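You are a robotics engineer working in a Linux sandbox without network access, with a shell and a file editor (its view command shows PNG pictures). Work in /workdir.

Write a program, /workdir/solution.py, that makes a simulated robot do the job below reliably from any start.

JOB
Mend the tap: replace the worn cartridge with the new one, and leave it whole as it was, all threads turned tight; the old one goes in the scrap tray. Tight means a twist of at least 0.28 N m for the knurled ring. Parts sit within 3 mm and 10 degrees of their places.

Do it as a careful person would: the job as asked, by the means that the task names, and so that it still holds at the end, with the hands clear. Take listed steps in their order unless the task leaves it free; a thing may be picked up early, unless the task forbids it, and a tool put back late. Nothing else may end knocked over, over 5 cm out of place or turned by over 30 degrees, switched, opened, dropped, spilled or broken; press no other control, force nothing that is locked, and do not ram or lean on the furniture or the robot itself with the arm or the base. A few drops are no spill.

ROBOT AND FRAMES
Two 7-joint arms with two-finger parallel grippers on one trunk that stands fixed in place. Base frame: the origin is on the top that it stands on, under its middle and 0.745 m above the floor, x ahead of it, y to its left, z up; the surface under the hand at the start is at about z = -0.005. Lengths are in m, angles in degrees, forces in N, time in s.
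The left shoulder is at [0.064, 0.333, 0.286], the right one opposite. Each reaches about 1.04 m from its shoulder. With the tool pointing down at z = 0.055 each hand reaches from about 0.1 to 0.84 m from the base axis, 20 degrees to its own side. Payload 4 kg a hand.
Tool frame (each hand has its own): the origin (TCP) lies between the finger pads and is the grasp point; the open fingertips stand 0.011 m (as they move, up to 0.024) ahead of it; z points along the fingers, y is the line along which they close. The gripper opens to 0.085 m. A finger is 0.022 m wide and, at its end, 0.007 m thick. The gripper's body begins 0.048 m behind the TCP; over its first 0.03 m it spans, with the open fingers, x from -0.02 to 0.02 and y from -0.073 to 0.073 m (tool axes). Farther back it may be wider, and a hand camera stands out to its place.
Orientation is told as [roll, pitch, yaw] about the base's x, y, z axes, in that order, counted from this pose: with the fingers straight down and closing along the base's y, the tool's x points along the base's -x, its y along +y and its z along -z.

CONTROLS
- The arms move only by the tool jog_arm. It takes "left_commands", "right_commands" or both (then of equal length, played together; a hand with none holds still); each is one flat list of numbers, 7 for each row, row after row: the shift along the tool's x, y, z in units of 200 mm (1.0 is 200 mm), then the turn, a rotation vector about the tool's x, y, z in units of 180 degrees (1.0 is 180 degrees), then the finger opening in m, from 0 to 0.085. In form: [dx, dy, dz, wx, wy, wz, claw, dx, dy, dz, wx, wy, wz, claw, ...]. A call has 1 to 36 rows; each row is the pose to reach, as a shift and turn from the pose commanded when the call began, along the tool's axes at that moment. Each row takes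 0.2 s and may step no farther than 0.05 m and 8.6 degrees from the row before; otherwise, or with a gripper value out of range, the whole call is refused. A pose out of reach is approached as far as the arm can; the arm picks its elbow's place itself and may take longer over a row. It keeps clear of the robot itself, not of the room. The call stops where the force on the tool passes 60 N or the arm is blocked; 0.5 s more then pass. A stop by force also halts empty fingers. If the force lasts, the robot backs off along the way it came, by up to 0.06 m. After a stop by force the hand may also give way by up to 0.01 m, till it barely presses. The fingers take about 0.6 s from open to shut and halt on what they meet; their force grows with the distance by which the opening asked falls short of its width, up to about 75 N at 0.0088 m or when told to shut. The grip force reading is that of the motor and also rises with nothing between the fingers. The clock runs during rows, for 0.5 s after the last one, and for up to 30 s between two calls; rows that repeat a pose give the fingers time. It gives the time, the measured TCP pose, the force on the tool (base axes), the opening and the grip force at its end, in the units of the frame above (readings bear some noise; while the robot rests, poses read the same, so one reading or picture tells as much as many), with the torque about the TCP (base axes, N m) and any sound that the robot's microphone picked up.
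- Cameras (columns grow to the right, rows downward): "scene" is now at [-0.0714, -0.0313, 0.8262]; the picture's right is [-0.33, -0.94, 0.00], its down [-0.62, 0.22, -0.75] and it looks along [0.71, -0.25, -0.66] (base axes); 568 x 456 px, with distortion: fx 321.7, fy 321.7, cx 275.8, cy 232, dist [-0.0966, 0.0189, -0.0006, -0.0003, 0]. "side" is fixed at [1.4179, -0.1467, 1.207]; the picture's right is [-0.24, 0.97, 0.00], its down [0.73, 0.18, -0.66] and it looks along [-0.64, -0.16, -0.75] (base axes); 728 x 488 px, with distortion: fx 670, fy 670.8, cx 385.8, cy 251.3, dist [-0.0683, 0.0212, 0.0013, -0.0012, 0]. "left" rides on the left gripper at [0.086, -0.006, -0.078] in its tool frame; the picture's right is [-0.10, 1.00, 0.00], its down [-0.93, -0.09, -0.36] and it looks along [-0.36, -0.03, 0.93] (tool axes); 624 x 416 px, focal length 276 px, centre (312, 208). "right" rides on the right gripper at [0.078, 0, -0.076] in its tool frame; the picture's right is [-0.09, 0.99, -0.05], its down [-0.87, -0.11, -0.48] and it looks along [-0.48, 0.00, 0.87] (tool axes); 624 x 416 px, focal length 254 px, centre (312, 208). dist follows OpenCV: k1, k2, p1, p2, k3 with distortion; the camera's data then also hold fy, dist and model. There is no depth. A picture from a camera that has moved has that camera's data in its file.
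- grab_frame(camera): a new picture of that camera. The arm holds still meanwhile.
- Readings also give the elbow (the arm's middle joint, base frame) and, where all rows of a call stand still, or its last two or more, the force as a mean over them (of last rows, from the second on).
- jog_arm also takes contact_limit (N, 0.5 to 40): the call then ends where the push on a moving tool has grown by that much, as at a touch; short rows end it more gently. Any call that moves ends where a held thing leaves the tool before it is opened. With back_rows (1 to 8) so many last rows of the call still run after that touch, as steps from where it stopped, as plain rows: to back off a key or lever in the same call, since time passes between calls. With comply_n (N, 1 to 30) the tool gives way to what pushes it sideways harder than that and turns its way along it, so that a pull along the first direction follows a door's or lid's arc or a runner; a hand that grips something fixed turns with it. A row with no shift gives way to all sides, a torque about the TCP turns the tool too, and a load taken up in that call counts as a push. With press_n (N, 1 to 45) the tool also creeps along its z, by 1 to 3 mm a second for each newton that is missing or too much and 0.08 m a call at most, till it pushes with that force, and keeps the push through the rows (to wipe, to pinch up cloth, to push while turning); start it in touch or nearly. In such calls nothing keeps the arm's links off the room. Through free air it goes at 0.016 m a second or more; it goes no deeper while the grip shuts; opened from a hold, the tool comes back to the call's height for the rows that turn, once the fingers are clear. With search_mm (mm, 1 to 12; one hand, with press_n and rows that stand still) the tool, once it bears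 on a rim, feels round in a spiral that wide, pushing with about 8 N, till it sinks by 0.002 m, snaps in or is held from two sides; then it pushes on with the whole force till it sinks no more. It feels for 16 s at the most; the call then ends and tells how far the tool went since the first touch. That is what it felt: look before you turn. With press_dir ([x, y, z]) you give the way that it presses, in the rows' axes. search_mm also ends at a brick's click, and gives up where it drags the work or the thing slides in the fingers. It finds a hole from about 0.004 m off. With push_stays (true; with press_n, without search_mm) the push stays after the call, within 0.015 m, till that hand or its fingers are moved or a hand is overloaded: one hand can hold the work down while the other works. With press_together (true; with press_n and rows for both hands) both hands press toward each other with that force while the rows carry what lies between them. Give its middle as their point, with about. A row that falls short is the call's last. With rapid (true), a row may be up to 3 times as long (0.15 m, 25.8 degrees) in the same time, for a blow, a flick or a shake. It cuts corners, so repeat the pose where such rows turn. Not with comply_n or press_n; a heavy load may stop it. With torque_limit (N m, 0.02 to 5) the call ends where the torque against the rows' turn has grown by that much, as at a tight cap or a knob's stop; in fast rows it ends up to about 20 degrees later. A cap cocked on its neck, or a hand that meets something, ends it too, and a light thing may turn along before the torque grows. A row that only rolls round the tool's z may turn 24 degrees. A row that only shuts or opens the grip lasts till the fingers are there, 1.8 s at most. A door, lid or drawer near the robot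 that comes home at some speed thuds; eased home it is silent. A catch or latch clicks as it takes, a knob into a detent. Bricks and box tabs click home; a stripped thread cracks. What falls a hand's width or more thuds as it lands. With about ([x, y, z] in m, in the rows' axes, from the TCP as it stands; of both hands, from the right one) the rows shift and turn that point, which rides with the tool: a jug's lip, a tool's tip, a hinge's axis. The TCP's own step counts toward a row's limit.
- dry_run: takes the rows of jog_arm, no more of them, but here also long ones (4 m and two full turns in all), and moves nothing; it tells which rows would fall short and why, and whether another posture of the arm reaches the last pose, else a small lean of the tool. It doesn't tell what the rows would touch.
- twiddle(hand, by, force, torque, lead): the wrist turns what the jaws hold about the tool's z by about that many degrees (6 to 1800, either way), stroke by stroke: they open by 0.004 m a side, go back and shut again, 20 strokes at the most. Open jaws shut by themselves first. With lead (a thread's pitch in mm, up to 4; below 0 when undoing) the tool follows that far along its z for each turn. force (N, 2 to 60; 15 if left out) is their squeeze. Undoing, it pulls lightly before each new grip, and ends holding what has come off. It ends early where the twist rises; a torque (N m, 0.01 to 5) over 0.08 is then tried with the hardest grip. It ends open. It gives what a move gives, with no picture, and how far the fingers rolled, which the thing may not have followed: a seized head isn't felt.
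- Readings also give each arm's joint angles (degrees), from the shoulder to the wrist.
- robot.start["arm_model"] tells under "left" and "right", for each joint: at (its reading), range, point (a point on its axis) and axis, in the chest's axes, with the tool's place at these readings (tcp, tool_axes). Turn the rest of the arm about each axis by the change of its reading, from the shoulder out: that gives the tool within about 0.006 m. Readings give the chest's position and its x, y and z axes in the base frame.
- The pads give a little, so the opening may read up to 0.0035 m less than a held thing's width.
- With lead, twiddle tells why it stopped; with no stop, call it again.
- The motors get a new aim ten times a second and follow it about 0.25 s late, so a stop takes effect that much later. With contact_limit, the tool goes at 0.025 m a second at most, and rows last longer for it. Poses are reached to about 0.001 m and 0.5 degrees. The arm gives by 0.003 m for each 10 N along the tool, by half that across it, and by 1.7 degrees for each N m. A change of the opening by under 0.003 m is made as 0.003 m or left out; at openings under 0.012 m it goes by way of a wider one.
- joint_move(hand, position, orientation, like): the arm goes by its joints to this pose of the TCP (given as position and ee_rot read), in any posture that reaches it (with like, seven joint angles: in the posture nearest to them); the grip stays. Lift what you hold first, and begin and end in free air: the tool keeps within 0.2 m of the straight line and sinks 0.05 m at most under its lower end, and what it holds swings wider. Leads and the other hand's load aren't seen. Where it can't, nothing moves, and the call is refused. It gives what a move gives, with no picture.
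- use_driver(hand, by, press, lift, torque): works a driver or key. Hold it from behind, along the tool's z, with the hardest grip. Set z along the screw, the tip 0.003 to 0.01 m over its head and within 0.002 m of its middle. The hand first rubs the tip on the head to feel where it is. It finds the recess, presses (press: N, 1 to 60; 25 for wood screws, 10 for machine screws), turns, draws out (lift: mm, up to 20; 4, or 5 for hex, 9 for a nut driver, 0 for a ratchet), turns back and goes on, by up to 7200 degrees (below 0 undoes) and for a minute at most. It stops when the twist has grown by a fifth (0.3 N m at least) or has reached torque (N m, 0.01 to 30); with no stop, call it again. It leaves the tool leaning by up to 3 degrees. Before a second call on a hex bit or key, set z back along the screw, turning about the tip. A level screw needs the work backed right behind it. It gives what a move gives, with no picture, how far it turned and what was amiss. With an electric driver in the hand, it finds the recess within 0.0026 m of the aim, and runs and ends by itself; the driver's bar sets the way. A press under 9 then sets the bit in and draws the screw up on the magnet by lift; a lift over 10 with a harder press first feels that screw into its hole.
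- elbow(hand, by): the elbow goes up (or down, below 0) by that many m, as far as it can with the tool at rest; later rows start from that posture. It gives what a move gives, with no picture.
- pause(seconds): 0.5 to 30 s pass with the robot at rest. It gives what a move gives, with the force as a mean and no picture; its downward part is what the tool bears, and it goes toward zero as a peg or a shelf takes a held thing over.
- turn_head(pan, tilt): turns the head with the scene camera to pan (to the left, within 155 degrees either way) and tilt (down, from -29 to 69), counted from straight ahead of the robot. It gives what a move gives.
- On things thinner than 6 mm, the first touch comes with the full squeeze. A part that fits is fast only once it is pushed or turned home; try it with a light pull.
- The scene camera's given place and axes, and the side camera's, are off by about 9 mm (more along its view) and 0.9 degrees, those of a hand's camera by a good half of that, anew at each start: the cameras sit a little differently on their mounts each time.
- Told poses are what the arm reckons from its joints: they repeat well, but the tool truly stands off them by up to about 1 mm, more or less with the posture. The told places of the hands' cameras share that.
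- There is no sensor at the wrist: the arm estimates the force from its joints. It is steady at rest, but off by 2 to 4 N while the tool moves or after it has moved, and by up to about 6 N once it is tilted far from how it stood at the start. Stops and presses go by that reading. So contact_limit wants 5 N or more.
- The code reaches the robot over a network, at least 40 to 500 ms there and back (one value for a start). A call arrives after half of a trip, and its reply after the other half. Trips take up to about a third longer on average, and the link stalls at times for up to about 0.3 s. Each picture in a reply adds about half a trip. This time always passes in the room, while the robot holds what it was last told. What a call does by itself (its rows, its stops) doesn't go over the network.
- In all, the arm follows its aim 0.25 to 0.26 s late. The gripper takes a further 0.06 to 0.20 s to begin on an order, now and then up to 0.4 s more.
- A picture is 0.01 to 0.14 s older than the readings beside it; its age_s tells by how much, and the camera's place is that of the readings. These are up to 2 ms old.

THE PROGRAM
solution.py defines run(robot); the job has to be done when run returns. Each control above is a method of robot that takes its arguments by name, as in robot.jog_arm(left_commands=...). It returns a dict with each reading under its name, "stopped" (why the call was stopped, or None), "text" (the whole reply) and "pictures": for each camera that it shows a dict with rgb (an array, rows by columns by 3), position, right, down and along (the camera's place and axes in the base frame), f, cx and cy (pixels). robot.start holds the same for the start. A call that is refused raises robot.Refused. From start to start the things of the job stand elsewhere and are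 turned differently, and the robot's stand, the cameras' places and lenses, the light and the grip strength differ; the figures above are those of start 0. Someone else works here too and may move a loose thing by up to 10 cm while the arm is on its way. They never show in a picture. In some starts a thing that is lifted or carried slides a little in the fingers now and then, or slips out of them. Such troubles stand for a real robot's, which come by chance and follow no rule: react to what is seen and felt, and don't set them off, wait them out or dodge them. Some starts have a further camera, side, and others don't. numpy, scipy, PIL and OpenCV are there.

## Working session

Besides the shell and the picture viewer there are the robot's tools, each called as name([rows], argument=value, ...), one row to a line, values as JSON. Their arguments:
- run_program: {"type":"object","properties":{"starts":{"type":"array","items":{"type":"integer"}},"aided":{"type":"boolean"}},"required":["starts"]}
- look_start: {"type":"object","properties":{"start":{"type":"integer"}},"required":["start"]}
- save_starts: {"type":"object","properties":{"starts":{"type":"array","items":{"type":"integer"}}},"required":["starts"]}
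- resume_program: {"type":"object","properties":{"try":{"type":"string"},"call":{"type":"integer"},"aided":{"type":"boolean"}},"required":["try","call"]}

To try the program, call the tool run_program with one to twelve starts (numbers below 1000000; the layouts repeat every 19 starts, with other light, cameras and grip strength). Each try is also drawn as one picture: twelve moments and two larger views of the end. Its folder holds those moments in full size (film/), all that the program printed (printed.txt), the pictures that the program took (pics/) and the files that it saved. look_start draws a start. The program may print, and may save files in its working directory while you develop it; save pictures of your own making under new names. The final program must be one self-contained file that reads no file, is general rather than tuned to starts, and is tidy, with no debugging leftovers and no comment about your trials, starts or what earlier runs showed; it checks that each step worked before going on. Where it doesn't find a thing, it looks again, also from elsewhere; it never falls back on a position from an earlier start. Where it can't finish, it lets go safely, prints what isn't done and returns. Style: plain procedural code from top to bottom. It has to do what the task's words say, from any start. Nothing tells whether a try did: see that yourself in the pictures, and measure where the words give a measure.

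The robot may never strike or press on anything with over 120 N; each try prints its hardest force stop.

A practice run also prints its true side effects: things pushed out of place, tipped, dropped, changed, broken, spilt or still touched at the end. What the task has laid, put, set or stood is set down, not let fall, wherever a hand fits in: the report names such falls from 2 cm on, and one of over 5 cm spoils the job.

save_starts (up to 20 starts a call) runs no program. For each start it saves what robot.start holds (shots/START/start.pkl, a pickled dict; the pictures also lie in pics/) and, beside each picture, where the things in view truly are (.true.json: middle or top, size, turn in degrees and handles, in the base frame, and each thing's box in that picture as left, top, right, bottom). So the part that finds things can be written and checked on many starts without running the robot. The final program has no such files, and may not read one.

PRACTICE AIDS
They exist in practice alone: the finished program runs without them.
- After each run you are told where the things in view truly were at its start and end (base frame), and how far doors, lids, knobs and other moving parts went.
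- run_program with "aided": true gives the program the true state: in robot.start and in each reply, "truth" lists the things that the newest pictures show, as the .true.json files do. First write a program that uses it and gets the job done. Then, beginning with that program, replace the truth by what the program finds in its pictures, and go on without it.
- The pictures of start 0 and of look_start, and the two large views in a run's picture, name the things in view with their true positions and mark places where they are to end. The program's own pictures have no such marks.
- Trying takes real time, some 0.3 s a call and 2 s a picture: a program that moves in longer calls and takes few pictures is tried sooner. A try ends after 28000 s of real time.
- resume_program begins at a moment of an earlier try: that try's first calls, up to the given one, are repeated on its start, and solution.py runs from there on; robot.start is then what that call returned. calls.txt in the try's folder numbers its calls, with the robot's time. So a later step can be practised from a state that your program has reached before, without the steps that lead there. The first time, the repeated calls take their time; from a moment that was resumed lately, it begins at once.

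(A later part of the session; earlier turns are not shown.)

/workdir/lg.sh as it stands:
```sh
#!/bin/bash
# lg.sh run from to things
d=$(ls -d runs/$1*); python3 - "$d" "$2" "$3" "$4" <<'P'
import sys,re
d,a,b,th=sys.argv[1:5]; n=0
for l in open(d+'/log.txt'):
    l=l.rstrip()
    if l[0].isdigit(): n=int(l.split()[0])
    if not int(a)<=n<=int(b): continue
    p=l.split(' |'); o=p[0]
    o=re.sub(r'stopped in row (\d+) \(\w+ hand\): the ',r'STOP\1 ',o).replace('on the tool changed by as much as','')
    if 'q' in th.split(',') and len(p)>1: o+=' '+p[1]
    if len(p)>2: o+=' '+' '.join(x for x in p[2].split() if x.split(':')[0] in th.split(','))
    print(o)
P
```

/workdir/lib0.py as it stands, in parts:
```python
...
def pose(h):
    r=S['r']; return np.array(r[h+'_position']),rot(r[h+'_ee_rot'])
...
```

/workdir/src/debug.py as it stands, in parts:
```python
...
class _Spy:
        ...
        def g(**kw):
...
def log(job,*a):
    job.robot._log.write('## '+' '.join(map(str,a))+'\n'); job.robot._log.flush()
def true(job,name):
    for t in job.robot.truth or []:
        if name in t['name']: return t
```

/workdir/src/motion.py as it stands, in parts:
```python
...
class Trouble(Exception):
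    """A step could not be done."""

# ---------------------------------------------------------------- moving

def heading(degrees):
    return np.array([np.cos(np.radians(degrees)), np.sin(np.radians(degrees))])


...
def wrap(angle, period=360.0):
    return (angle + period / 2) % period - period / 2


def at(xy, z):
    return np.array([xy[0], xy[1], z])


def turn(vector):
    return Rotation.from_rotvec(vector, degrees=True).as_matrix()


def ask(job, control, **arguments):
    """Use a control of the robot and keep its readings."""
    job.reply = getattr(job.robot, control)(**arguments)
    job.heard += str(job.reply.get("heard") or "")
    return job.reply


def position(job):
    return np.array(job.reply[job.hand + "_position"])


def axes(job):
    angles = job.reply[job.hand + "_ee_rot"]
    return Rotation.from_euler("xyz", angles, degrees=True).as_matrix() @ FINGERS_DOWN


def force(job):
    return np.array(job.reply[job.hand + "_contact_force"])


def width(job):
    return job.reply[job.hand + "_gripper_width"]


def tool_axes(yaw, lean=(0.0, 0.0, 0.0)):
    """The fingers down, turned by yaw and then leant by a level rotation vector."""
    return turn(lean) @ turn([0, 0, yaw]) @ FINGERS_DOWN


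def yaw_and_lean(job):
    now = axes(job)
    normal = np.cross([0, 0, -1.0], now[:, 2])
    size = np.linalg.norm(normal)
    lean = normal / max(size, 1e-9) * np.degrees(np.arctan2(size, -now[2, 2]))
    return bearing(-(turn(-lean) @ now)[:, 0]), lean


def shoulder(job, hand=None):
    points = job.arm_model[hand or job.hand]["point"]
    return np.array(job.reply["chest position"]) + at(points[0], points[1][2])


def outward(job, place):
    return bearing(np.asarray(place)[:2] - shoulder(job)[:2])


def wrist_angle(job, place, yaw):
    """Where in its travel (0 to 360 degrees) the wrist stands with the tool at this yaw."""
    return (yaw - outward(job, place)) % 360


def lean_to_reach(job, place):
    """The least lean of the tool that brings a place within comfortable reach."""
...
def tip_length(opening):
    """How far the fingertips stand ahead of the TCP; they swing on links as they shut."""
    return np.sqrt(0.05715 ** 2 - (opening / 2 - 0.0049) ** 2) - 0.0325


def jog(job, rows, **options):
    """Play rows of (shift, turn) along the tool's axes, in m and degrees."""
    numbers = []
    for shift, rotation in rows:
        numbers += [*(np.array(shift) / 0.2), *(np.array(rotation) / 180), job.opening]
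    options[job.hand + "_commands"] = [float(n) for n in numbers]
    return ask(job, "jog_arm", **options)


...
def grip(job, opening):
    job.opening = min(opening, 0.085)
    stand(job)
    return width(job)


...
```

```bash
cd /workdir; ./lg.sh 015 240 399 knur,mixe | awk '{$3="";$4="";$5="";$6="";$8="";$9="";print}' | cut -c1-175
```

```text
282 t     [0.1   F [0.2 -1.0 -0.6] T [0.2 0.02 0.05] w 47.6 knur:419,-23,117/30/0 mixe:451,-15,59/103/0
283 t     [-0.1   F [0.0 -1.0 -0.9] T [0.09 -0.13 0.24] w 47.6 knur:419,-23,117/30/0 mixe:451,-15,59/103/0
284 grip     140.2]   0.1] F [0.1 2.2 0.0] T [0.07 -0.04 0.2] w 38.0 knur:419,-23,117/30/0 mixe:451,-15,59/103/0
285 dz     140.2]   0.0] F [-0.3 -1.6 19.1] T [-0.06 0.17 0.19] w 38.0 knur:419,-23,117/30/0 mixe:451,-15,59/103/0
286 t     [0.0   F [-2.4 -3.8 18.7] T [0.04 0.02 0.11] w 38.0 knur:419,-23,117/26/0 mixe:451,-15,59/103/0
287 t     [0.0   F [-1.6 -3.3 19.5] T [0.09 0.19 0.07] w 38.0 knur:419,-23,117/21/0 mixe:451,-15,59/103/0
288 t     [0.0   F [-2.5 -2.6 19.3] T [0.21 0.16 0.12] w 38.0 knur:419,-23,117/16/0 mixe:451,-15,59/103/0
289 t     [0.0   F [-2.2 -2.4 19.3] T [-0.09 0.09 0.08] w 38.0 knur:419,-23,117/10/0 mixe:451,-15,59/103/0
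290 t     [0.1   F [0.0 -0.7 18.7] T [-0.15 0.21 0.03] w 38.0 knur:419,-23,117/6/0 mixe:451,-15,59/103/0
291 t     [0.1   F [-1.7 -1.1 19.5] T [-0.05 0.28 -0.05] w 38.0 knur:419,-23,117/0/0 mixe:451,-15,59/103/0
292 t     [0.1   F [0.1 -1.8 19.0] T [0.17 0.52 0.1] w 38.0 knur:419,-23,117/-4/0 mixe:451,-15,59/103/0
293 t     [0.1   F [0.4 -0.8 18.7] T [-0.1 0.15 0.26] w 38.0 knur:419,-23,117/-9/0 mixe:451,-15,59/103/0
294 t     [0.1   F [-1.6 -0.6 19.0] T [0.04 0.17 0.11] w 38.0 knur:419,-23,117/-15/0 mixe:451,-15,59/103/0
295 t     [0.1   F [-0.5 -0.8 19.8] T [-0.14 0.1 0.12] w 38.0 knur:419,-23,117/-20/0 mixe:451,-15,59/103/0
296 t     [0.1   F [-1.5 -0.2 19.2] T [-0.44 -0.04 0.2] w 38.0 knur:419,-23,117/-25/0 mixe:451,-15,59/103/0
297 t     [0.1   F [-0.6 -0.7 21.5] T [-0.07 0.25 -0.03] w 37.6 knur:419,-23,117/-29/0 mixe:451,-15,59/103/0
298 t     [0.1   F [0.0 -0.3 18.9] T [-0.12 0.3 0.13] w 37.6 knur:419,-23,117/-35/0 mixe:451,-15,59/103/0
299 t     [0.1   F [-0.8 -1.8 19.3] T [0.08 0.25 0.1] w 37.6 knur:419,-23,117/-39/0 mixe:451,-15,59/103/0
300 t     [0.1   F [-1.1 0.8 18.9] T [-0.27 0.11 0.14] w 37.6 knur:419,-23,117/-45/0 mixe:451,-15,59/103/0
301 t     [0.1   F [-0.7 -0.6 19.5] T [-0.17 0.33 0.03] w 37.6 knur:419,-23,117/-50/0 mixe:451,-15,59/103/0
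302 t     [0.1   F [-1.4 -1.3 19.1] T [-0.28 0.09 0.15] w 37.6 knur:419,-23,117/-54/0 mixe:451,-15,59/103/0
303 t     [0.1   F [-1.6 -1.1 19.0] T [-0.19 0.15 0.12] w 37.6 knur:419,-23,117/-59/0 mixe:451,-15,59/103/0
304 t     [0.1   F [-1.9 -0.9 20.7] T [-0.06 0.03 0.06] w 37.6 knur:419,-23,117/-64/0 mixe:451,-15,59/103/0
305 t     [0.1   F [-1.2 -1.4 19.6] T [-0.09 0.17 -0.04] w 37.6 knur:419,-23,117/-70/0 mixe:451,-15,59/103/0
306 t     [0.1   F [-1.9 -0.9 19.2] T [-0.23 0.2 -0.02] w 37.6 knur:419,-23,117/-74/0 mixe:451,-15,59/103/0
307 t     [0.1   F [-1.5 -1.3 19.0] T [-0.11 0.32 0.05] w 37.6 knur:419,-23,117/-79/0 mixe:451,-15,59/103/0
308 t     [0.1   F [-2.0 -1.2 18.2] T [-0.16 0.26 0.19] w 37.6 knur:419,-23,117/-85/0 mixe:451,-15,59/103/0
309 t     [0.1   F [-0.8 -1.9 19.3] T [0.11 0.39 0.04] w 37.6 knur:419,-23,117/-90/0 mixe:451,-15,59/103/0
310 t     [0.1   F [-0.4 -3.8 20.3] T [0.06 0.19 -0.02] w 37.6 knur:419,-23,117/-95/0 mixe:451,-15,59/103/0
311 t     [0.1   F [-0.8 -3.6 19.2] T [0.05 0.09 0.02] w 37.6 knur:419,-23,117/-100/0 mixe:451,-15,59/103/0
312 t     [0.1   F [-1.1 -2.6 20.0] T [0.15 0.33 0.0] w 37.6 knur:419,-23,117/-105/0 mixe:451,-15,59/103/0
313 t     [0.1   F [-0.6 -3.1 19.4] T [-0.08 0.39 0.05] w 37.6 knur:419,-23,117/-110/0 mixe:451,-15,59/103/0
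314 t     [0.1   F [-1.6 -1.9 19.5] T [-0.14 0.28 0.13] w 37.6 knur:419,-23,117/-115/0 mixe:451,-15,59/103/0
315 t     [0.1   F [-1.2 -0.6 19.2] T [-0.08 0.29 0.01] w 37.6 knur:419,-23,117/-119/0 mixe:451,-15,59/103/0
316 t     [0.1   F [-1.7 -3.2 18.9] T [-0.14 0.23 0.06] w 37.6 knur:419,-23,117/-124/0 mixe:451,-15,59/103/0
317 t     [0.1   F [1.0 -2.2 16.6] T [-0.18 0.42 0.1] w 37.6 knur:419,-23,117/-130/0 mixe:451,-15,59/103/0
318 t     [0.1   F [-0.4 -2.7 17.3] T [0.23 0.24 0.17] w 37.6 knur:419,-23,117/-135/0 mixe:451,-15,59/103/0
319 t     [0.1   F [-1.8 -0.6 16.3] T [-0.08 0.24 0.16] w 37.6 knur:419,-23,117/-140/0 mixe:451,-15,59/103/0
320 t     [0.1   F [-0.6 -2.9 17.0] T [-0.05 0.33 0.1] w 37.6 knur:419,-23,117/-145/0 mixe:451,-15,59/103/0
321 t     [0.1   F [-1.1 -1.1 16.3] T [0.01 0.21 0.07] w 37.6 knur:419,-23,117/-150/0 mixe:451,-15,59/103/0
322 t     [0.1   F [-0.5 -2.6 16.7] T [0.14 0.24 -0.02] w 37.6 knur:419,-23,117/-154/0 mixe:451,-15,59/103/0
323 t     [0.0   F [-1.2 -0.8 17.9] T [-0.23 0.15 0.06] w 37.6 knur:419,-23,117/-159/0 mixe:451,-15,59/103/0
324 t     [0.0   F [-1.2 -0.7 15.9] T [-0.03 0.35 0.21] w 37.6 knur:419,-23,117/-165/0 mixe:451,-15,59/103/0
325 t     [0.0   F [-1.9 -5.4 21.8] T [0.78 0.1 0.2] w 37.6 knur:419,-22,117/-169/0 mixe:451,-15,59/103/0
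326 t     [0.0   F [-2.1 0.2 12.9] T [0.18 -0.6 0.09] w 37.6 knur:419,-22,117/-169/0 mixe:451,-15,59/103/0
327 dz     139.3]   160.2] F [-1.8 -0.7 -1.0] T [1.03 -1.0 0.05] w 37.6 knur:418,-24,117/-169/0 mixe:450,-17,59/103/0
328 grip     139.2]   160.2] F [0.5 1.3 -1.1] T [-0.08 0.02 0.07] w 47.6 knur:417,-25,117/-169/0 mixe:449,-18,59/104/0
329 t     [0.1   F [0.5 1.2 -1.1] T [-0.07 0.0 0.07] w 47.6 knur:417,-25,117/-169/0 mixe:449,-18,59/104/0
330 t     [0.1   F [0.6 1.2 -1.2] T [-0.07 0.02 0.06] w 47.6 knur:417,-25,117/-169/0 mixe:449,-18,59/104/0
331 t     [0.1   F [0.6 1.3 -1.2] T [-0.07 0.02 0.07] w 47.6 knur:417,-25,117/-169/0 mixe:449,-18,59/104/0
332 grip     139.3]   160.3] F [-2.0 -4.0 -0.2] T [1.0 -0.73 0.32] w 38.0 knur:416,-25,117/-169/0 mixe:448,-17,59/104/0
333 dz     139.5]   160.0] F [-1.8 -5.9 19.0] T [-1.08 1.06 0.03] w 38.0 knur:416,-24,117/-170/0 mixe:448,-17,59/103/0
334 t     [0.4   F [-3.1 -2.2 13.6] T [-1.09 0.22 0.02] w 38.0 knur:417,-24,117/-168/0 mixe:449,-16,59/103/0
335 t     [0.4   F [-4.3 -6.5 16.8] T [-0.28 -0.09 0.14] w 38.0 knur:417,-24,117/-166/0 mixe:449,-16,59/103/0
336 t     [0.4   F [-3.7 -8.0 17.5] T [-0.39 0.21 0.02] w 38.0 knur:417,-23,117/-164/0 mixe:449,-16,59/103/0
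337 t     [0.4   F [-4.8 -7.5 17.5] T [-0.38 0.03 -0.11] w 38.0 knur:417,-23,117/-162/0 mixe:449,-16,59/103/0
338 t     [0.4   F [-5.2 -7.8 18.2] T [-0.26 -0.02 0.04] w 38.0 knur:417,-23,117/-160/0 mixe:449,-16,59/103/0
339 t     [0.4   F [-6.0 -6.0 16.6] T [-0.18 -0.11 0.06] w 38.0 knur:417,-23,117/-158/0 mixe:449,-16,59/103/0
340 t     [0.4   F [-6.7 -6.8 17.5] T [-0.04 -0.27 0.0] w 38.0 knur:417,-23,117/-156/0 mixe:449,-16,59/103/0
341 t     [0.4   F [-6.5 -6.3 18.0] T [-0.25 -0.19 0.08] w 38.0 knur:417,-23,117/-154/0 mixe:449,-16,59/103/0
```

```bash
cd /workdir && cat > e1.py <<'E'
def run(robot):
    robot=_Spy(robot); _D['n']=_D['n0']=281
    job=SimpleNamespace(robot=robot,hand='right',opening=0.048,heard='')
    ask(job,'pause',seconds=0.5)
    def dz(d): jog(job,[([0,0,d],[0,0,0])])
    def pr(s): r=job.reply; print(s,_D['n'],r['right_position'][2],r['right_ee_rot'][2],r['right_contact_force'][2],r['right_torque'],true(job,'ring')['yaw'],true(job,'ring')['foot_top_z'],true(job,'mixer')['yaw'],(r['stopped'] or '')[:20],r.get('heard',''))
    jog(job,[([0,0,0],[0,0,-270/12*i]) for i in range(1,13)]); grip(job,0); dz(0.01); pr('start')
    jog(job,[([0,0,0.0015/18*i],[0,0,20*i]) for i in range(1,9)]); pr('a')
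    dz(-0.009); grip(job,0.048); jog(job,[([0,0,0],[0,0,-20*i]) for i in range(1,9)]); grip(job,0); dz(0.01); pr('start')
    for k in range(27):
        jog(job,[([0,0,0.00004],[0,0,min(5*i,10)]) for i in range(1,4)]); pr('t')
        if job.reply['right_torque'][2]>0.7 or abs(true(job,'mixer')['yaw']-103)>4: break
    ask(job,'pause',seconds=1); pr('p')
    dz(-0.01)
    grip(job,0.048); pr('open')
    for k in range(2): ask(job,'pause',seconds=6); pr('wait')
    grip(job,0); dz(0.01)
    for k in range(5):
        jog(job,[([0,0,0],[0,0,-2]) for i in range(1,4)]); pr('undo')
E
cat src/motion.py src/debug.py e1.py > solution.py
```

```text
(no output)
```

resume_program(try="runs/014_start2", call=281, aided=true)

```text
start 2: the program ran to its end; ended at 462 s after 28 calls; force stops 0; side effects: mixer nut is still touched; picture: runs/016_start2/film.png
truly, at the start (base frame, m): new cartridge middle [0.576, 0.22, 0.039], turned 103.0 degrees; chrome dome middle [0.423, -0.022, 0.123], turned 100.0 degrees; tap lever middle [0.453, -0.017, 0.148], turned 100.0 degrees; scrap tray top [0.356, 0.231, 0.009], turned 79.0 degrees; mixer tap middle [0.456, -0.016, 0.059], turned 100.0 degrees; tap leaflet middle [0.154, 0.057, 0.121], turned 91.0 degrees; tap repair board middle [0.455, -0.016, 0.002], turned 90.0 degrees; scrap tray middle [0.356, 0.231, 0.016], turned 79.0 degrees
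truly, at the end (base frame, m): new cartridge middle [0.42, -0.023, 0.113], turned 108.0 degrees; knurled ring middle [0.419, -0.023, 0.117], turned -177.0 degrees; chrome dome middle [0.394, -0.261, 0.015], turned 100.0 degrees; tap lever middle [0.455, -0.167, 0.019], turned 100.0 degrees; worn cartridge middle [0.357, 0.231, 0.043], turned 104.0 degrees; scrap tray top [0.357, 0.232, 0.009], turned 79.0 degrees; mixer tap middle [0.451, -0.016, 0.059], turned 104.0 degrees; tap repair board middle [0.456, -0.015, 0.002], turned 90.0 degrees; tap leaflet middle [0.154, 0.057, 0.121], turned 91.0 degrees; scrap tray middle [0.357, 0.232, 0.016], turned 79.0 degrees
start 285 0.1403 -0.1 20.2 [0.04, 0.18, 0.19] 30.0 [0.109, 0.126] 103.0  
a 286 0.1395 -159.9 20.1 [-0.33, -0.04, 0.04] -129.0 [0.109, 0.125] 103.0  
start 291 0.1382 0.0 19.3 [-0.08, 0.16, 0.03] -129.0 [0.109, 0.125] 103.0  
t 292 0.1382 -9.9 19.7 [-0.17, 0.32, 0.04] -139.0 [0.108, 0.125] 103.0  
t 293 0.1381 -19.8 19.2 [-0.07, 0.17, 0.17] -149.0 [0.108, 0.125] 103.0  
t 294 0.1381 -29.7 20.0 [-0.54, 0.11, 0.03] -159.0 [0.108, 0.125] 103.0  
t 295 0.1379 -39.6 18.5 [-0.89, 0.79, -0.08] -169.0 [0.108, 0.125] 103.0  
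t 296 0.1376 -49.1 14.7 [0.56, -0.7, 0.18] -178.0 [0.108, 0.125] 103.0  
t 297 0.1374 -58.1 16.5 [-0.73, 0.57, 0.85] 174.0 [0.108, 0.125] 103.0  
p 298 0.1373 -59.1 16.9 [0.47, -0.87, 0.5] 173.0 [0.108, 0.125] 103.0  
open 300 0.138 -60.1 -0.9 [-0.05, -0.05, 0.19] 173.0 [0.108, 0.125] 103.0  
wait 301 0.138 -60.1 -1.0 [-0.04, -0.05, 0.19] 173.0 [0.108, 0.125] 103.0  
wait 302 0.138 -60.1 -1.0 [-0.06, -0.05, 0.2] 173.0 [0.108, 0.125] 103.0  
undo 305 0.1378 -59.1 20.1 [-0.63, 1.21, -0.47] 175.0 [0.108, 0.125] 103.0  
undo 306 0.1376 -57.2 23.8 [-0.17, 0.83, 0.06] 176.0 [0.108, 0.125] 103.0  
undo 307 0.1373 -54.9 14.6 [0.09, -0.37, -0.63] 178.0 [0.108, 0.125] 104.0  
undo 308 0.1369 -52.9 18.9 [-0.78, 1.17, -0.16] -180.0 [0.108, 0.125] 104.0  
undo 309 0.1366 -50.5 17.0 [-0.71, 0.24, -0.4] -177.0 [0.108, 0.125] 104.0
```

```bash
cd /workdir && cat > e1.py <<'E'
def run(robot):
    robot=_Spy(robot); _D['n']=_D['n0']=300
    job=SimpleNamespace(robot=robot,hand='right',opening=0.048,heard='')
    ask(job,'pause',seconds=0.5)
    def dz(d): jog(job,[([0,0,d],[0,0,0])])
    def pr(s): r=job.reply; print(s,_D['n'],r['right_position'][2],r['right_ee_rot'][2],r['right_contact_force'][2],r['right_torque'],r['right_finger_force'],true(job,'ring')['yaw'],true(job,'mixer')['yaw'],(r['stopped'] or '')[:20],r.get('heard',''))
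    grip(job,0.0345); pr('soft'); dz(0.015); pr('soft')
    for k in range(3):
        jog(job,[([0,0,0],[0,0,2]) for i in range(1,4)]); pr('soft')
    for k in range(3): ask(job,'pause',seconds=2); pr('p')
    print(job.reply['text'][-900:])
    grip(job,0)
    for k in range(4): ask(job,'pause',seconds=2); pr('p')
    for k in range(8):
        jog(job,[([0,0,0.00004],[0,0,min(4*i,8)]) for i in range(1,4)]); pr('t')
E
cat src/motion.py src/debug.py e1.py > solution.py
```

```text
(no output)
```

resume_program(try="runs/016_start2", call=300, aided=true)

```text
start 2: the program ran to its end; ended at 477 s after 22 calls; force stops 0; side effects: mixer is still touched; mixer nut is still touched; picture: runs/017_start2/film.png
truly, at the start (base frame, m): new cartridge middle [0.576, 0.22, 0.039], turned 103.0 degrees; chrome dome middle [0.423, -0.022, 0.123], turned 100.0 degrees; tap lever middle [0.453, -0.017, 0.148], turned 100.0 degrees; scrap tray top [0.356, 0.231, 0.009], turned 79.0 degrees; mixer tap middle [0.456, -0.016, 0.059], turned 100.0 degrees; tap leaflet middle [0.154, 0.057, 0.121], turned 91.0 degrees; tap repair board middle [0.455, -0.016, 0.002], turned 90.0 degrees; scrap tray middle [0.356, 0.231, 0.016], turned 79.0 degrees
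truly, at the end (base frame, m): new cartridge middle [0.422, -0.022, 0.113], turned 50.0 degrees; knurled ring middle [0.421, -0.021, 0.117], turned 113.0 degrees; chrome dome middle [0.395, -0.261, 0.015], turned 100.0 degrees; tap lever middle [0.45, -0.168, 0.019], turned 107.0 degrees; worn cartridge middle [0.357, 0.231, 0.043], turned 104.0 degrees; scrap tray top [0.357, 0.232, 0.009], turned 79.0 degrees; mixer tap middle [0.445, -0.044, 0.059], turned 46.0 degrees; tap repair board middle [0.456, -0.015, 0.002], turned 90.0 degrees; tap leaflet middle [0.154, 0.057, 0.121], turned 91.0 degrees; scrap tray middle [0.357, 0.232, 0.016], turned 79.0 degrees
soft 302 0.1383 -60.1 1.5 [-0.53, 0.54, 0.08] 25.1 173.0 103.0  
soft 303 0.1382 -60.2 31.0 [-0.34, 0.29, 0.15] 25.7 173.0 103.0  
soft 304 0.1376 -61.7 29.7 [-0.19, 0.22, 0.31] 24.6 173.0 103.0  
soft 305 0.1367 -63.5 27.3 [-0.31, 0.34, 0.31] 23.5 173.0 103.0  
soft 306 0.136 -65.5 26.0 [0.2, -0.22, 0.62] 22.9 173.0 103.0  
p 307 0.136 -66.1 21.1 [0.21, -0.82, -0.53] 22.2 173.0 103.0  
p 308 0.136 -66.2 25.2 [0.44, -0.7, 0.07] 22.4 173.0 103.0  
p 309 0.136 -66.2 21.3 [0.27, -0.88, -0.77] 22.6 173.0 103.0  
clock: 454.7
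left_position: [0.0488, 0.6784, 0.4514]
left_ee_rot: [0.0, -0.3, 90.3]
left_contact_force: [1.0, 1.3, -0.1]
left_mean force: [0.91, 1.29, -0.05]
left_torque: [-0.27, 0.14, 0.04]
left_gripper_width: 0.0852
left_finger_force: 0.1
left_joint angles: [24.8, -25.7, 79.9, 76.2, 26.7, 106.5, 152.0]
left_elbow: [-0.0961, 0.414, 0.668]
right_position: [0.4185, -0.0232, 0.136]
right_ee_rot: [0.1, -0.3, -66.2]
right_contact_force: [-6.4, -4.6, 21.3]
right_mean force: [-4.01, -6.19, 25.56]
right_torque: [0.27, -0.88, -0.77]
right_gripper_width: 0.038
right_finger_force: 22.6
right_joint angles: [2.5, 55.7, -73.4, 94.5, 55.7, 74.0, 27.0]
right_elbow: [0.4039, -0.325, 0.5279]
chest position: [-0.0001, -0.0001, 0.286]
chest axes: [[1.0, 0.0, 0.0004], [0.0, 1.0, 0.0], [-0.0004, 0.0, 1.0]]
head pan, tilt: [26.5, 66.5]
p 311 0.1358 -65.8 18.8 [1.0, -1.46, -0.4] 60.3 174.0 103.0  
p 312 0.1361 -65.7 21.8 [-0.62, 1.75, -0.19] 59.8 174.0 104.0  
p 313 0.136 -65.6 14.8 [-0.69, 0.68, -0.16] 60.9 175.0 104.0  
p 314 0.136 -65.6 20.4 [0.84, -1.79, 0.02] 60.3 175.0 104.0  
t 315 0.136 -72.7 20.3 [0.57, -1.7, 0.48] 60.4 168.0 98.0  
t 316 0.136 -80.5 24.6 [0.23, -1.05, 0.98] 60.5 161.0 91.0  
t 317 0.136 -88.9 22.4 [-0.32, 1.38, 0.41] 60.4 152.0 83.0  
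t 318 0.1361 -96.8 28.6 [-0.4, 0.82, 1.49] 60.5 145.0 76.0  
t 319 0.136 -103.9 24.4 [0.74, 1.35, 1.5] 60.1 138.0 69.0  
t 320 0.1361 -112.4 22.4 [-0.08, -0.66, 0.06] 60.5 129.0 61.0  
t 321 0.1361 -120.4 19.9 [-0.28, -0.87, -0.01] 60.7 121.0 54.0  
t 322 0.1359 -128.2 23.5 [0.07, 0.85, 0.96] 60.7 114.0 46.0
```

```bash
cd /workdir && python3 - <<'E'
s=open('src/motion.py').read()
s=s[:s.index('def jog(job')]
s=s.replace('''    now = axes(job)
    normal''','''    now = job.aim[1]
    normal''')
s=s.replace('''

# ------------------------------------------------''','''

class Dropped(Trouble):
    """A part has left the fingers."""


# ------------------------------------------------''',1)
s+='''def twist_between(first, second):
    return Rotation.from_matrix(first.T @ second).as_rotvec(degrees=True)


def between(first, second, share):
    return first[0] + (second[0] - first[0]) * share, first[1] @ turn(twist_between(first[1], second[1]) * share)


def miss(job, pose):
    """How far the tool stands off a pose, in m and in degrees."""
    return np.linalg.norm(position(job) - pose[0]), np.linalg.norm(twist_between(axes(job), pose[1]))


def jog(job, poses, **options):
    """Play rows through these poses. job.aim follows the pose that the arm was last told."""
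    place, frame = job.aim
    numbers = []
    for p, r in poses:
        numbers += [*(frame.T @ (p - place) / 0.2), *(twist_between(frame, r) / 180), job.opening]
    options[job.hand + "_commands"] = [float(n) for n in numbers]
    reply = ask(job, "jog_arm", **options)
    if "out of reach" in reply["text"]:
        job.aim = position(job), axes(job)
    elif reply["stopped"]:
        line = [between(a, b, s) for a, b in zip([job.aim] + poses, poses) for s in np.linspace(0, 1, 40)]
        job.aim = min(line, key=lambda pose: np.hypot(*np.multiply(miss(job, pose), [1000, 1])))
    else:
        job.aim = poses[-1]
    if job.held and width(job) < job.held - 0.004:
        job.held = None
        raise Dropped("a part slipped out of the fingers")
    return reply["stopped"]


def stand(job, count=1, **options):
    return jog(job, [job.aim] * count, **options)


def grip(job, opening):
    job.opening, job.held = min(opening, 0.085), None
    stand(job)
    return width(job)


def shift(job, way, step, **options):
    """Shift the tool by a way in the base's axes."""
    count = int(np.clip(np.ceil(np.linalg.norm(way) / step), 1, 36))
    return jog(job, [(job.aim[0] + np.array(way) * (i + 1) / count, job.aim[1]) for i in range(count)], **options)


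def move(job, place, yaw=None, lean=None, step=0.03, rest=0):
    """Go straight through free air, turning the way that keeps the wrist off its stops."""
    start = job.aim[0]
    start_yaw, start_lean = yaw_and_lean(job)
    yaw = start_yaw if yaw is None else yaw
    lean = lean_to_reach(job, place) if lean is None else np.array(lean, float)
    start_yaw = outward(job, start) + wrist_angle(job, start, start_yaw)
    yaw = outward(job, place) + wrist_angle(job, place, yaw)
    angle = abs(yaw - start_yaw) + np.linalg.norm(lean - start_lean)
    count = int(max(1, np.ceil(np.linalg.norm(place - start) / step), np.ceil(angle / 8.2)))
    poses = [(start + (place - start) * s,
              tool_axes(start_yaw + (yaw - start_yaw) * s, start_lean + (lean - start_lean) * s))
             for s in np.minimum(np.arange(1, count + rest + 1) / count, 1)]
    for first in range(0, len(poses), 21):
        if jog(job, poses[first:first + 21]):
            raise Trouble("the arm was stopped: " + job.reply["stopped"])
    distance, askew = miss(job, poses[-1])
    if distance > 0.015 or askew > 5:
        job.aim = position(job), axes(job)
        raise Trouble("the arm fell short of a pose")
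    job.aim = between(job.aim, (position(job), axes(job)), 1.0 if distance > 0.002 or askew > 1.2 else 0.1)


def move_exactly(job, place, yaw, lean=(0, 0, 0), step=0.02):
    for _ in range(3):
        move(job, place, yaw, lean, step, rest=3)
        distance, askew = miss(job, (place, tool_axes(yaw, lean)))
        if distance < 0.0005 and askew < 0.4:
            return
        job.aim = between(job.aim, (position(job), axes(job)), 0.7)


def roll(job, degrees, sink=0.0, step=22.5, **options):
    """Turn about the tool's own axis (clockwise from above, 180 degrees at most) while sinking."""
    place, frame = job.aim
    shares = np.linspace(0, 1, int(np.ceil(abs(degrees) / step)) + 1)[1:]
    return jog(job, [(place - [0, 0, sink * s], frame @ turn([0, 0, degrees * s])) for s in shares], **options)


def touch_down(job, lowest):
    """Sink gently till something is met; tells whether it was."""
    for _ in range(4):
        free = force(job)[2]
        if job.aim[0][2] < lowest + 0.001 or not shift(job, [0, 0, lowest - job.aim[0][2]], 0.0025, contact_limit=6):
            return force(job)[2] - free > 3
        met = position(job)[2]
        shift(job, [0, 0, -0.0025], 0.0025)
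        if position(job)[2] > met - 0.0012:
            return True
    return True


def press(job, newtons):
    """Lean on what the tool touches, through the arm's own give."""
    for _ in range(6):
        missing = newtons - force(job)[2]
        if missing < 2.5:
            break
        shift(job, [0, 0, -min(missing / 2600, 0.009)], 0.002)


def ease(job):
    """Take the push off, leaving the tool where it is."""
    shift(job, [0, 0, position(job)[2] - job.aim[0][2]], 0.005)


'''
open('src/motion.py','w').write(s)
E
cat > e1.py <<'E'
PITCH=0.0015
def pic(job): job.robot.grab_frame(camera=job.hand)
def tap_true(job):
    t=true(job,'mixer'); a=t['yaw']-90
    return np.array(t['centre'][:2])-0.0352*job.s*heading(a),a
def lift(job,z):
    job.held=width(job)
    shift(job,[0,0,0.018],0.002)
    move(job,at(job.aim[0],z),step=0.015)
def put(job,q,zlow,yaw=None):
    move(job,at(q,job.aim[0][2]),yaw); pic(job)
    move(job,at(q,zlow+0.008),yaw)
    touch_down(job,zlow-0.008); ease(job); p=position(job); grip(job,width(job)+0.014)
    move(job,p+[0,0,0.045]); pic(job)
    return p
def feel(job,c,z,Y,d):
    for y in (Y-90 if wrist_angle(job,c,Y)>180 else Y+90,Y):
        job.opening=d+0.012
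        move_exactly(job,at(c,z),y); grip(job,0); stand(job,2)
        ax=axes(job)[:2,1]; c=c+ax*(ax@(position(job)[:2]-c))
        grip(job,d+0.012)
    return c
def take(job,q,z,Y,d,both=True):
    job.opening=0.085
    move(job,at(q,job.aim[0][2]),Y); 
    y2=Y-90 if wrist_angle(job,q,Y)>180 else Y+90
    move(job,at(q,z+0.045),y2); pic(job); job.opening=d+0.014
    if both:
        move_exactly(job,at(q,z),y2); grip(job,0); grip(job,d+0.014)
    else: move(job,at(q,z+0.045),Y); pic(job)
    move_exactly(job,at(q,z),Y); pic(job); grip(job,0)
def stage(job,name):
    log(job,'STAGE',name,_D['n']); print('STAGE',name,_D['n'],job.reply['clock'],job.heard); job.heard=''
def run(robot):
    robot=_Spy(robot)
    job=SimpleNamespace(robot=robot,hand='right',opening=0.085,heard='',held=None,arm_model=robot.start['arm_model'],reply=robot.start)
    t=true(job,'dome'); c=np.array(t['centre'][:2]); a=t['yaw']-90; m=true(job,'new')['foot_top_z'][0]
    s=job.s=(true(job,'lever')['foot_top_z'][1]-m)/0.1665
    hands=sorted(['left','right'],key=lambda h:np.linalg.norm(shoulder(job,h)[:2]-c))
    job.hand=hands[1]; job.aim=position(job),axes(job); sg=1 if job.hand=='left' else -1
    az=outward(job,position(job))
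    move(job,at(position(job),0.45))
    for b in np.linspace(az,sg*95,4)[1:]: move(job,at(shoulder(job)[:2]+0.38*heading(b),0.45),b+sg*100)
    job.hand=hands[0]; job.aim=position(job),axes(job)
    robot.grab_frame(camera='scene')
    Y=a+180
    move(job,at(position(job),0.42)); move(job,at(c,0.38),Y); ask(job,'elbow',hand=job.hand,by=0.3); pic(job)
    for dy,z in ((-70,0.26),(70,0.22),(0,0.2)):
        move(job,at(c+0.03*heading(a),m+z),outward(job,c)+180+dy); pic(job)
    grip(job,0); move(job,at(c,m+0.2),Y); touch_down(job,m+0.17); ease(job); move(job,at(c,m+0.2),Y); grip(job,0.06)
    stage(job,'lever')
    F=lambda u,v:c+u*heading(a)+v*heading(a+90)
    spots=dict(lever=F(0.02,-0.16),dome=F(0.01,-0.245),ring=F(0.1,-0.245))
    zl=m+0.141*s+tip_length(0.041); zd=m+0.1185*s+tip_length(0.048); zr=m+0.1185*s+tip_length(0.04)
    move_exactly(job,at(c,zl),Y); grip(job,0); pic(job); lift(job,zl+0.04); pic(job)
    pl=put(job,spots['lever'],zl-0.138*s)
    stage(job,'dome')
    move(job,at(pl,m+0.2)); move(job,at(c,m+0.2),Y); pic(job); c,a=tap_true(job); Y=a+180
    job.opening=0.062; move_exactly(job,at(c,zd),Y); grip(job,0); pic(job); lift(job,zd+0.055); pic(job)
    pd=put(job,spots['dome'],zd-0.115*s)
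    stage(job,'ring')
    move(job,at(pd,m+0.2)); move(job,at(c,m+0.2),Y); pic(job); c,a=tap_true(job); Y=a+180
    job.opening=0.055; move(job,at(c,zr+0.02),Y); c=feel(job,c,zr,Y,0.04*s)
    y0=outward(job,c)+180-88; z=zr; turned=0
    move_exactly(job,at(c,z),y0)
    for k in range(14):
        grip(job,0)
        if k==0:
            press(job,15); roll(job,-40,-PITCH*40/360,5); ease(job); roll(job,-136,-PITCH*136/360)
        else: roll(job,-176,-PITCH*176/360)
        z+=PITCH*176/360; turned+=176
        if turned>700:
            z0=position(job)[2]; shift(job,[0,0,0.005],0.0025)
            if position(job)[2]>z0+0.003 and force(job)[2]>-7: break
            ease(job)
        grip(job,0.04*s+0.01); roll(job,176); move(job,at(c,z),y0)
    print('turned',turned)
    lift(job,z+0.055); pic(job)
    pr=put(job,spots['ring'],zr-0.110*s,Y)
    stage(job,'worn')
    move(job,at(pr,m+0.2)); move(job,at(c,m+0.2),Y); pic(job); c,a=tap_true(job); Y=a+180
    zw=m+0.119*s+tip_length(0.024)
    job.opening=0.04; move(job,at(c,zw+0.03),Y); c=feel(job,c,zw,Y,0.024*s); move_exactly(job,at(c,zw),Y); grip(job,0); pic(job)
    for k in range(5): shift(job,[0,0,0.004],0.002)
    lift(job,zw+0.06); pic(job)
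    t=true(job,'tray'); q=np.array(t['top'][:2]); yq=outward(job,q)+180
    pw=put(job,q,zw-0.0785*s+0.004,yq)
    stage(job,'new')
    move(job,at(pw,m+0.2))
    t=true(job,'new'); b=t['yaw']-90; q=np.array(t['centre'][:2])-0.0012*heading(b); job.opening=0.085
    move(job,at(q,m+0.2),outward(job,q)+180); pic(job)
    t=true(job,'new'); b=t['yaw']-90; q=np.array(t['centre'][:2])-0.0012*heading(b)
    L=lean_to_reach(job,at(q,m+0.12))
    if np.linalg.norm(L)>0:
        y=outward(job,q)+180; g=at(q,m+0.046*s)-0.016*tool_axes(0,L)[:,2]
        move(job,g+[0,0,0.06],y,L); pic(job); job.opening=0.04; move_exactly(job,g,y,L); grip(job,0); job.held=width(job)
        d=at(F(0.16,-0.15)-q,0); move(job,g+[0,0,0.04],y,L); move(job,g+[0,0,0.15],y); move(job,g+d+[0,0,0.15],y); move(job,g+d+[0,0,0.008],y,L)
        touch_down(job,g[2]-0.008); ease(job); grip(job,0.04); move(job,g+d+[0,0,0.06],y,L); pic(job)
        t=true(job,'new'); b=t['yaw']-90; q=np.array(t['centre'][:2])-0.0012*heading(b)
    job.opening=0.085
    for dy in (-110,110):
        move(job,at(q,m+0.125),outward(job,q)+180+dy); pic(job)
    k=min(range(4),key=lambda k:max(abs(wrist_angle(job,q,b+90*k)-180),abs(wrist_angle(job,c,a+90*k)-180)))
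    zn=m+0.057*s+tip_length(0.009)
    take(job,q,zn,b+90*k,0.016); lift(job,zn+0.135); pic(job)
    c2,a=tap_true(job); log(job,'felt',c,'true',c2)
    move(job,at(c,zn+0.135),a+90*k); pic(job); move_exactly(job,at(c,zn+0.12*s),a+90*k); pic(job)
    def seat(z,tol):
        touch_down(job,z-0.005)
        if position(job)[2]>z+tol:
            print('search at',position(job)[2]-z)
            ease(job); stand(job,5,press_n=12,search_mm=4); print(job.reply['text'][-300:]); 
            job.aim=position(job)-[0,0,force(job)[2]/2200],job.aim[1]
            touch_down(job,z-0.012)
    seat(zn+0.0785*s,0.004); press(job,15); print('cart seat',position(job)[2]-zn-0.0785*s); ease(job); grip(job,0.04); move(job,at(c,m+0.2)); pic(job)
    stage(job,'ring on'); Y=a+180
    q=np.array(true(job,'ring')['centre'][:2]); z=m+0.009*s+tip_length(0.04)
    take(job,q,z,Y,0.04*s); lift(job,z+0.165); pic(job)
    y0=outward(job,c)+180+88
    move(job,at(c,z+0.165),y0); pic(job); move_exactly(job,at(c,z+0.137*s),y0); pic(job)
    seat(z+0.1155*s,0.003); press(job,8); z1=position(job)[2]; print('ring start',z1-z-0.11*s); turned=0
    for k in range(12):
        a0=yaw_and_lean(job)[0]
        st=roll(job,176,PITCH*176/360,step=12,torque_limit=0.3); turned+=wrap(a0-yaw_and_lean(job)[0]-90)+90
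        z1=position(job)[2]
        ease(job); grip(job,0.04*s+0.01); roll(job,min(-1,wrap(yaw_and_lean(job)[0]-y0+90)-90)); move(job,at(c,max(z1,zr)),y0); 
        if st:
            T0=job.reply[job.hand+'_torque'][2]; print('stop at',turned,z1-z-0.11*s)
            if z1-z-0.11*s<0.0015: break
        grip(job,0); press(job,10)
    grip(job,0); press(job,20)
    for k in range(10):
        roll(job,5,0.00002,2.5); T=[]; lag=[]
        for i in range(4): stand(job); T.append(round(job.reply[job.hand+'_torque'][2]-T0,2)); lag.append(round(float(twist_between(axes(job),job.aim[1])[2]),1))
        print('tight',T,lag,wrap(true(job,'ring')['yaw']-true(job,'mixer')['yaw']),true(job,'mixer')['yaw'])
        if np.mean(T)>0.5: break
    ease(job); grip(job,0.06); move(job,at(c,m+0.2),Y); pic(job); c,a=tap_true(job); Y=a+180
    move(job,at(c,zr+0.02),Y); c=feel(job,c,zr,Y,0.04*s); move(job,at(c,m+0.2),Y)
    stage(job,'dome on')
    q=np.array(true(job,'dome')['centre'][:2]); z=m+0.0035*s+tip_length(0.048)
    take(job,q,z,Y,0.048*s); lift(job,z+0.165); pic(job)
    move(job,at(c,z+0.165),Y); move_exactly(job,at(c,z+0.135*s),Y); pic(job)
    seat(z+0.115*s,0.006); print('dome touch',position(job)[2]-z-0.115*s); press(job,35); print('dome seat',position(job)[2]-z-0.115*s); ease(job); grip(job,0.065); move(job,at(c,m+0.2)); pic(job)
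    stage(job,'lever on')
    t=true(job,'lever'); b=t['yaw']-90; q=np.array(t['centre'][:2])-0.0325*s*heading(b); z=m+0.003*s+tip_length(0.041)
    take(job,q,z,b+180,0.041*s,False); lift(job,z+0.17); pic(job)
    move(job,at(c,z+0.17),Y); move_exactly(job,at(c,z+0.156*s),Y); pic(job)
    seat(z+0.138*s,0.007); print('lever touch',position(job)[2]-z-0.138*s); press(job,35); print('lever seat',position(job)[2]-z-0.138*s); ease(job); grip(job,0.06); move(job,at(c,m+0.22)); pic(job)
    move(job,at(c,m+0.32))
    stage(job,'end')
E
cat src/motion.py src/debug.py e1.py > solution.py
```

```text
(no output)
```

run_program(starts=[5], aided=true)

```text
start 5: the program ran to its end; ended at 517 s after 363 calls; force stops 0; side effects: none; picture: runs/018_start5/film.png
truly, at the start (base frame, m): new cartridge middle [0.603, 0.009, 0.032], turned 114.0 degrees; chrome dome middle [0.506, -0.113, 0.121], turned 78.0 degrees; tap lever middle [0.537, -0.12, 0.147], turned 78.0 degrees; scrap tray top [0.515, 0.108, 0.0], turned -75.0 degrees; tap leaflet middle [0.232, 0.046, 0.127], turned 68.0 degrees; scrap tray middle [0.515, 0.108, 0.007], turned -75.0 degrees
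truly, at the end (base frame, m): new cartridge middle [0.508, -0.113, 0.11], turned 77.0 degrees; chrome dome middle [0.506, -0.113, 0.121], turned 78.0 degrees; tap lever middle [0.537, -0.12, 0.148], turned 78.0 degrees; worn cartridge middle [0.516, 0.11, 0.036], turned 134.0 degrees; scrap tray top [0.515, 0.108, 0.0], turned -75.0 degrees; mixer tap middle [0.54, -0.12, 0.054], turned 78.0 degrees; tap repair board middle [0.547, -0.139, -0.007], turned 76.0 degrees; scrap tray middle [0.515, 0.108, 0.007], turned -75.0 degrees; tap leaflet middle [0.232, 0.046, 0.127], turned 68.0 degrees
STAGE lever 23 36.6 
STAGE dome 38 52.5 pop
STAGE ring 56 73.3 pop
turned 1232
STAGE worn 126 184.3 
STAGE new 159 224.6 
search at 0.0202859343767004
nce the first touch: [0.0001, 0.0004, -0.0161]
chest position: [0.0, 0.0, 0.2858]
chest axes: [[1.0, 0.0, 0.0], [0.0, 1.0, 0.0], [0.0, 0.0, 1.0]]
head pan, tilt: [-0.3, 50.5]
stopped in row 5 (right hand): it sank and bears again, or is held from two sides; the commanded pose is now the measured one
cart seat 0.0007859343767004229
STAGE ring on 197 279.4 
ring start 0.005267711141416984
stop at 1135.425641025641 0.0007677111414169796
tight [0.47, 0.36, 0.43, 0.29] [0.7, 0.6, 0.6, 0.5] 106.0 78.0
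tight [0.53, 0.53, 0.34, 0.37] [0.4, 0.3, 0.3, 0.3] 106.0 78.0
tight [0.18, 0.12, 0.18, 0.16] [0.1, 0.1, 0.0, 0.0] 106.0 78.0
tight [0.35, 0.39, 0.25, 0.15] [0.4, 0.3, 0.3, 0.2] 106.0 78.0
tight [0.9, 0.93, 0.86, 0.74] [1.2, 1.1, 1.0, 0.9] 104.0 78.0
STAGE dome on 310 445.4 
dome touch 0.0006154463298873314
dome seat -0.000984553670112659
STAGE lever on 336 482.3 snap
lever touch 0.0020374617889868663
lever seat -6.253821101312451e-05
STAGE end 363 517.3
```

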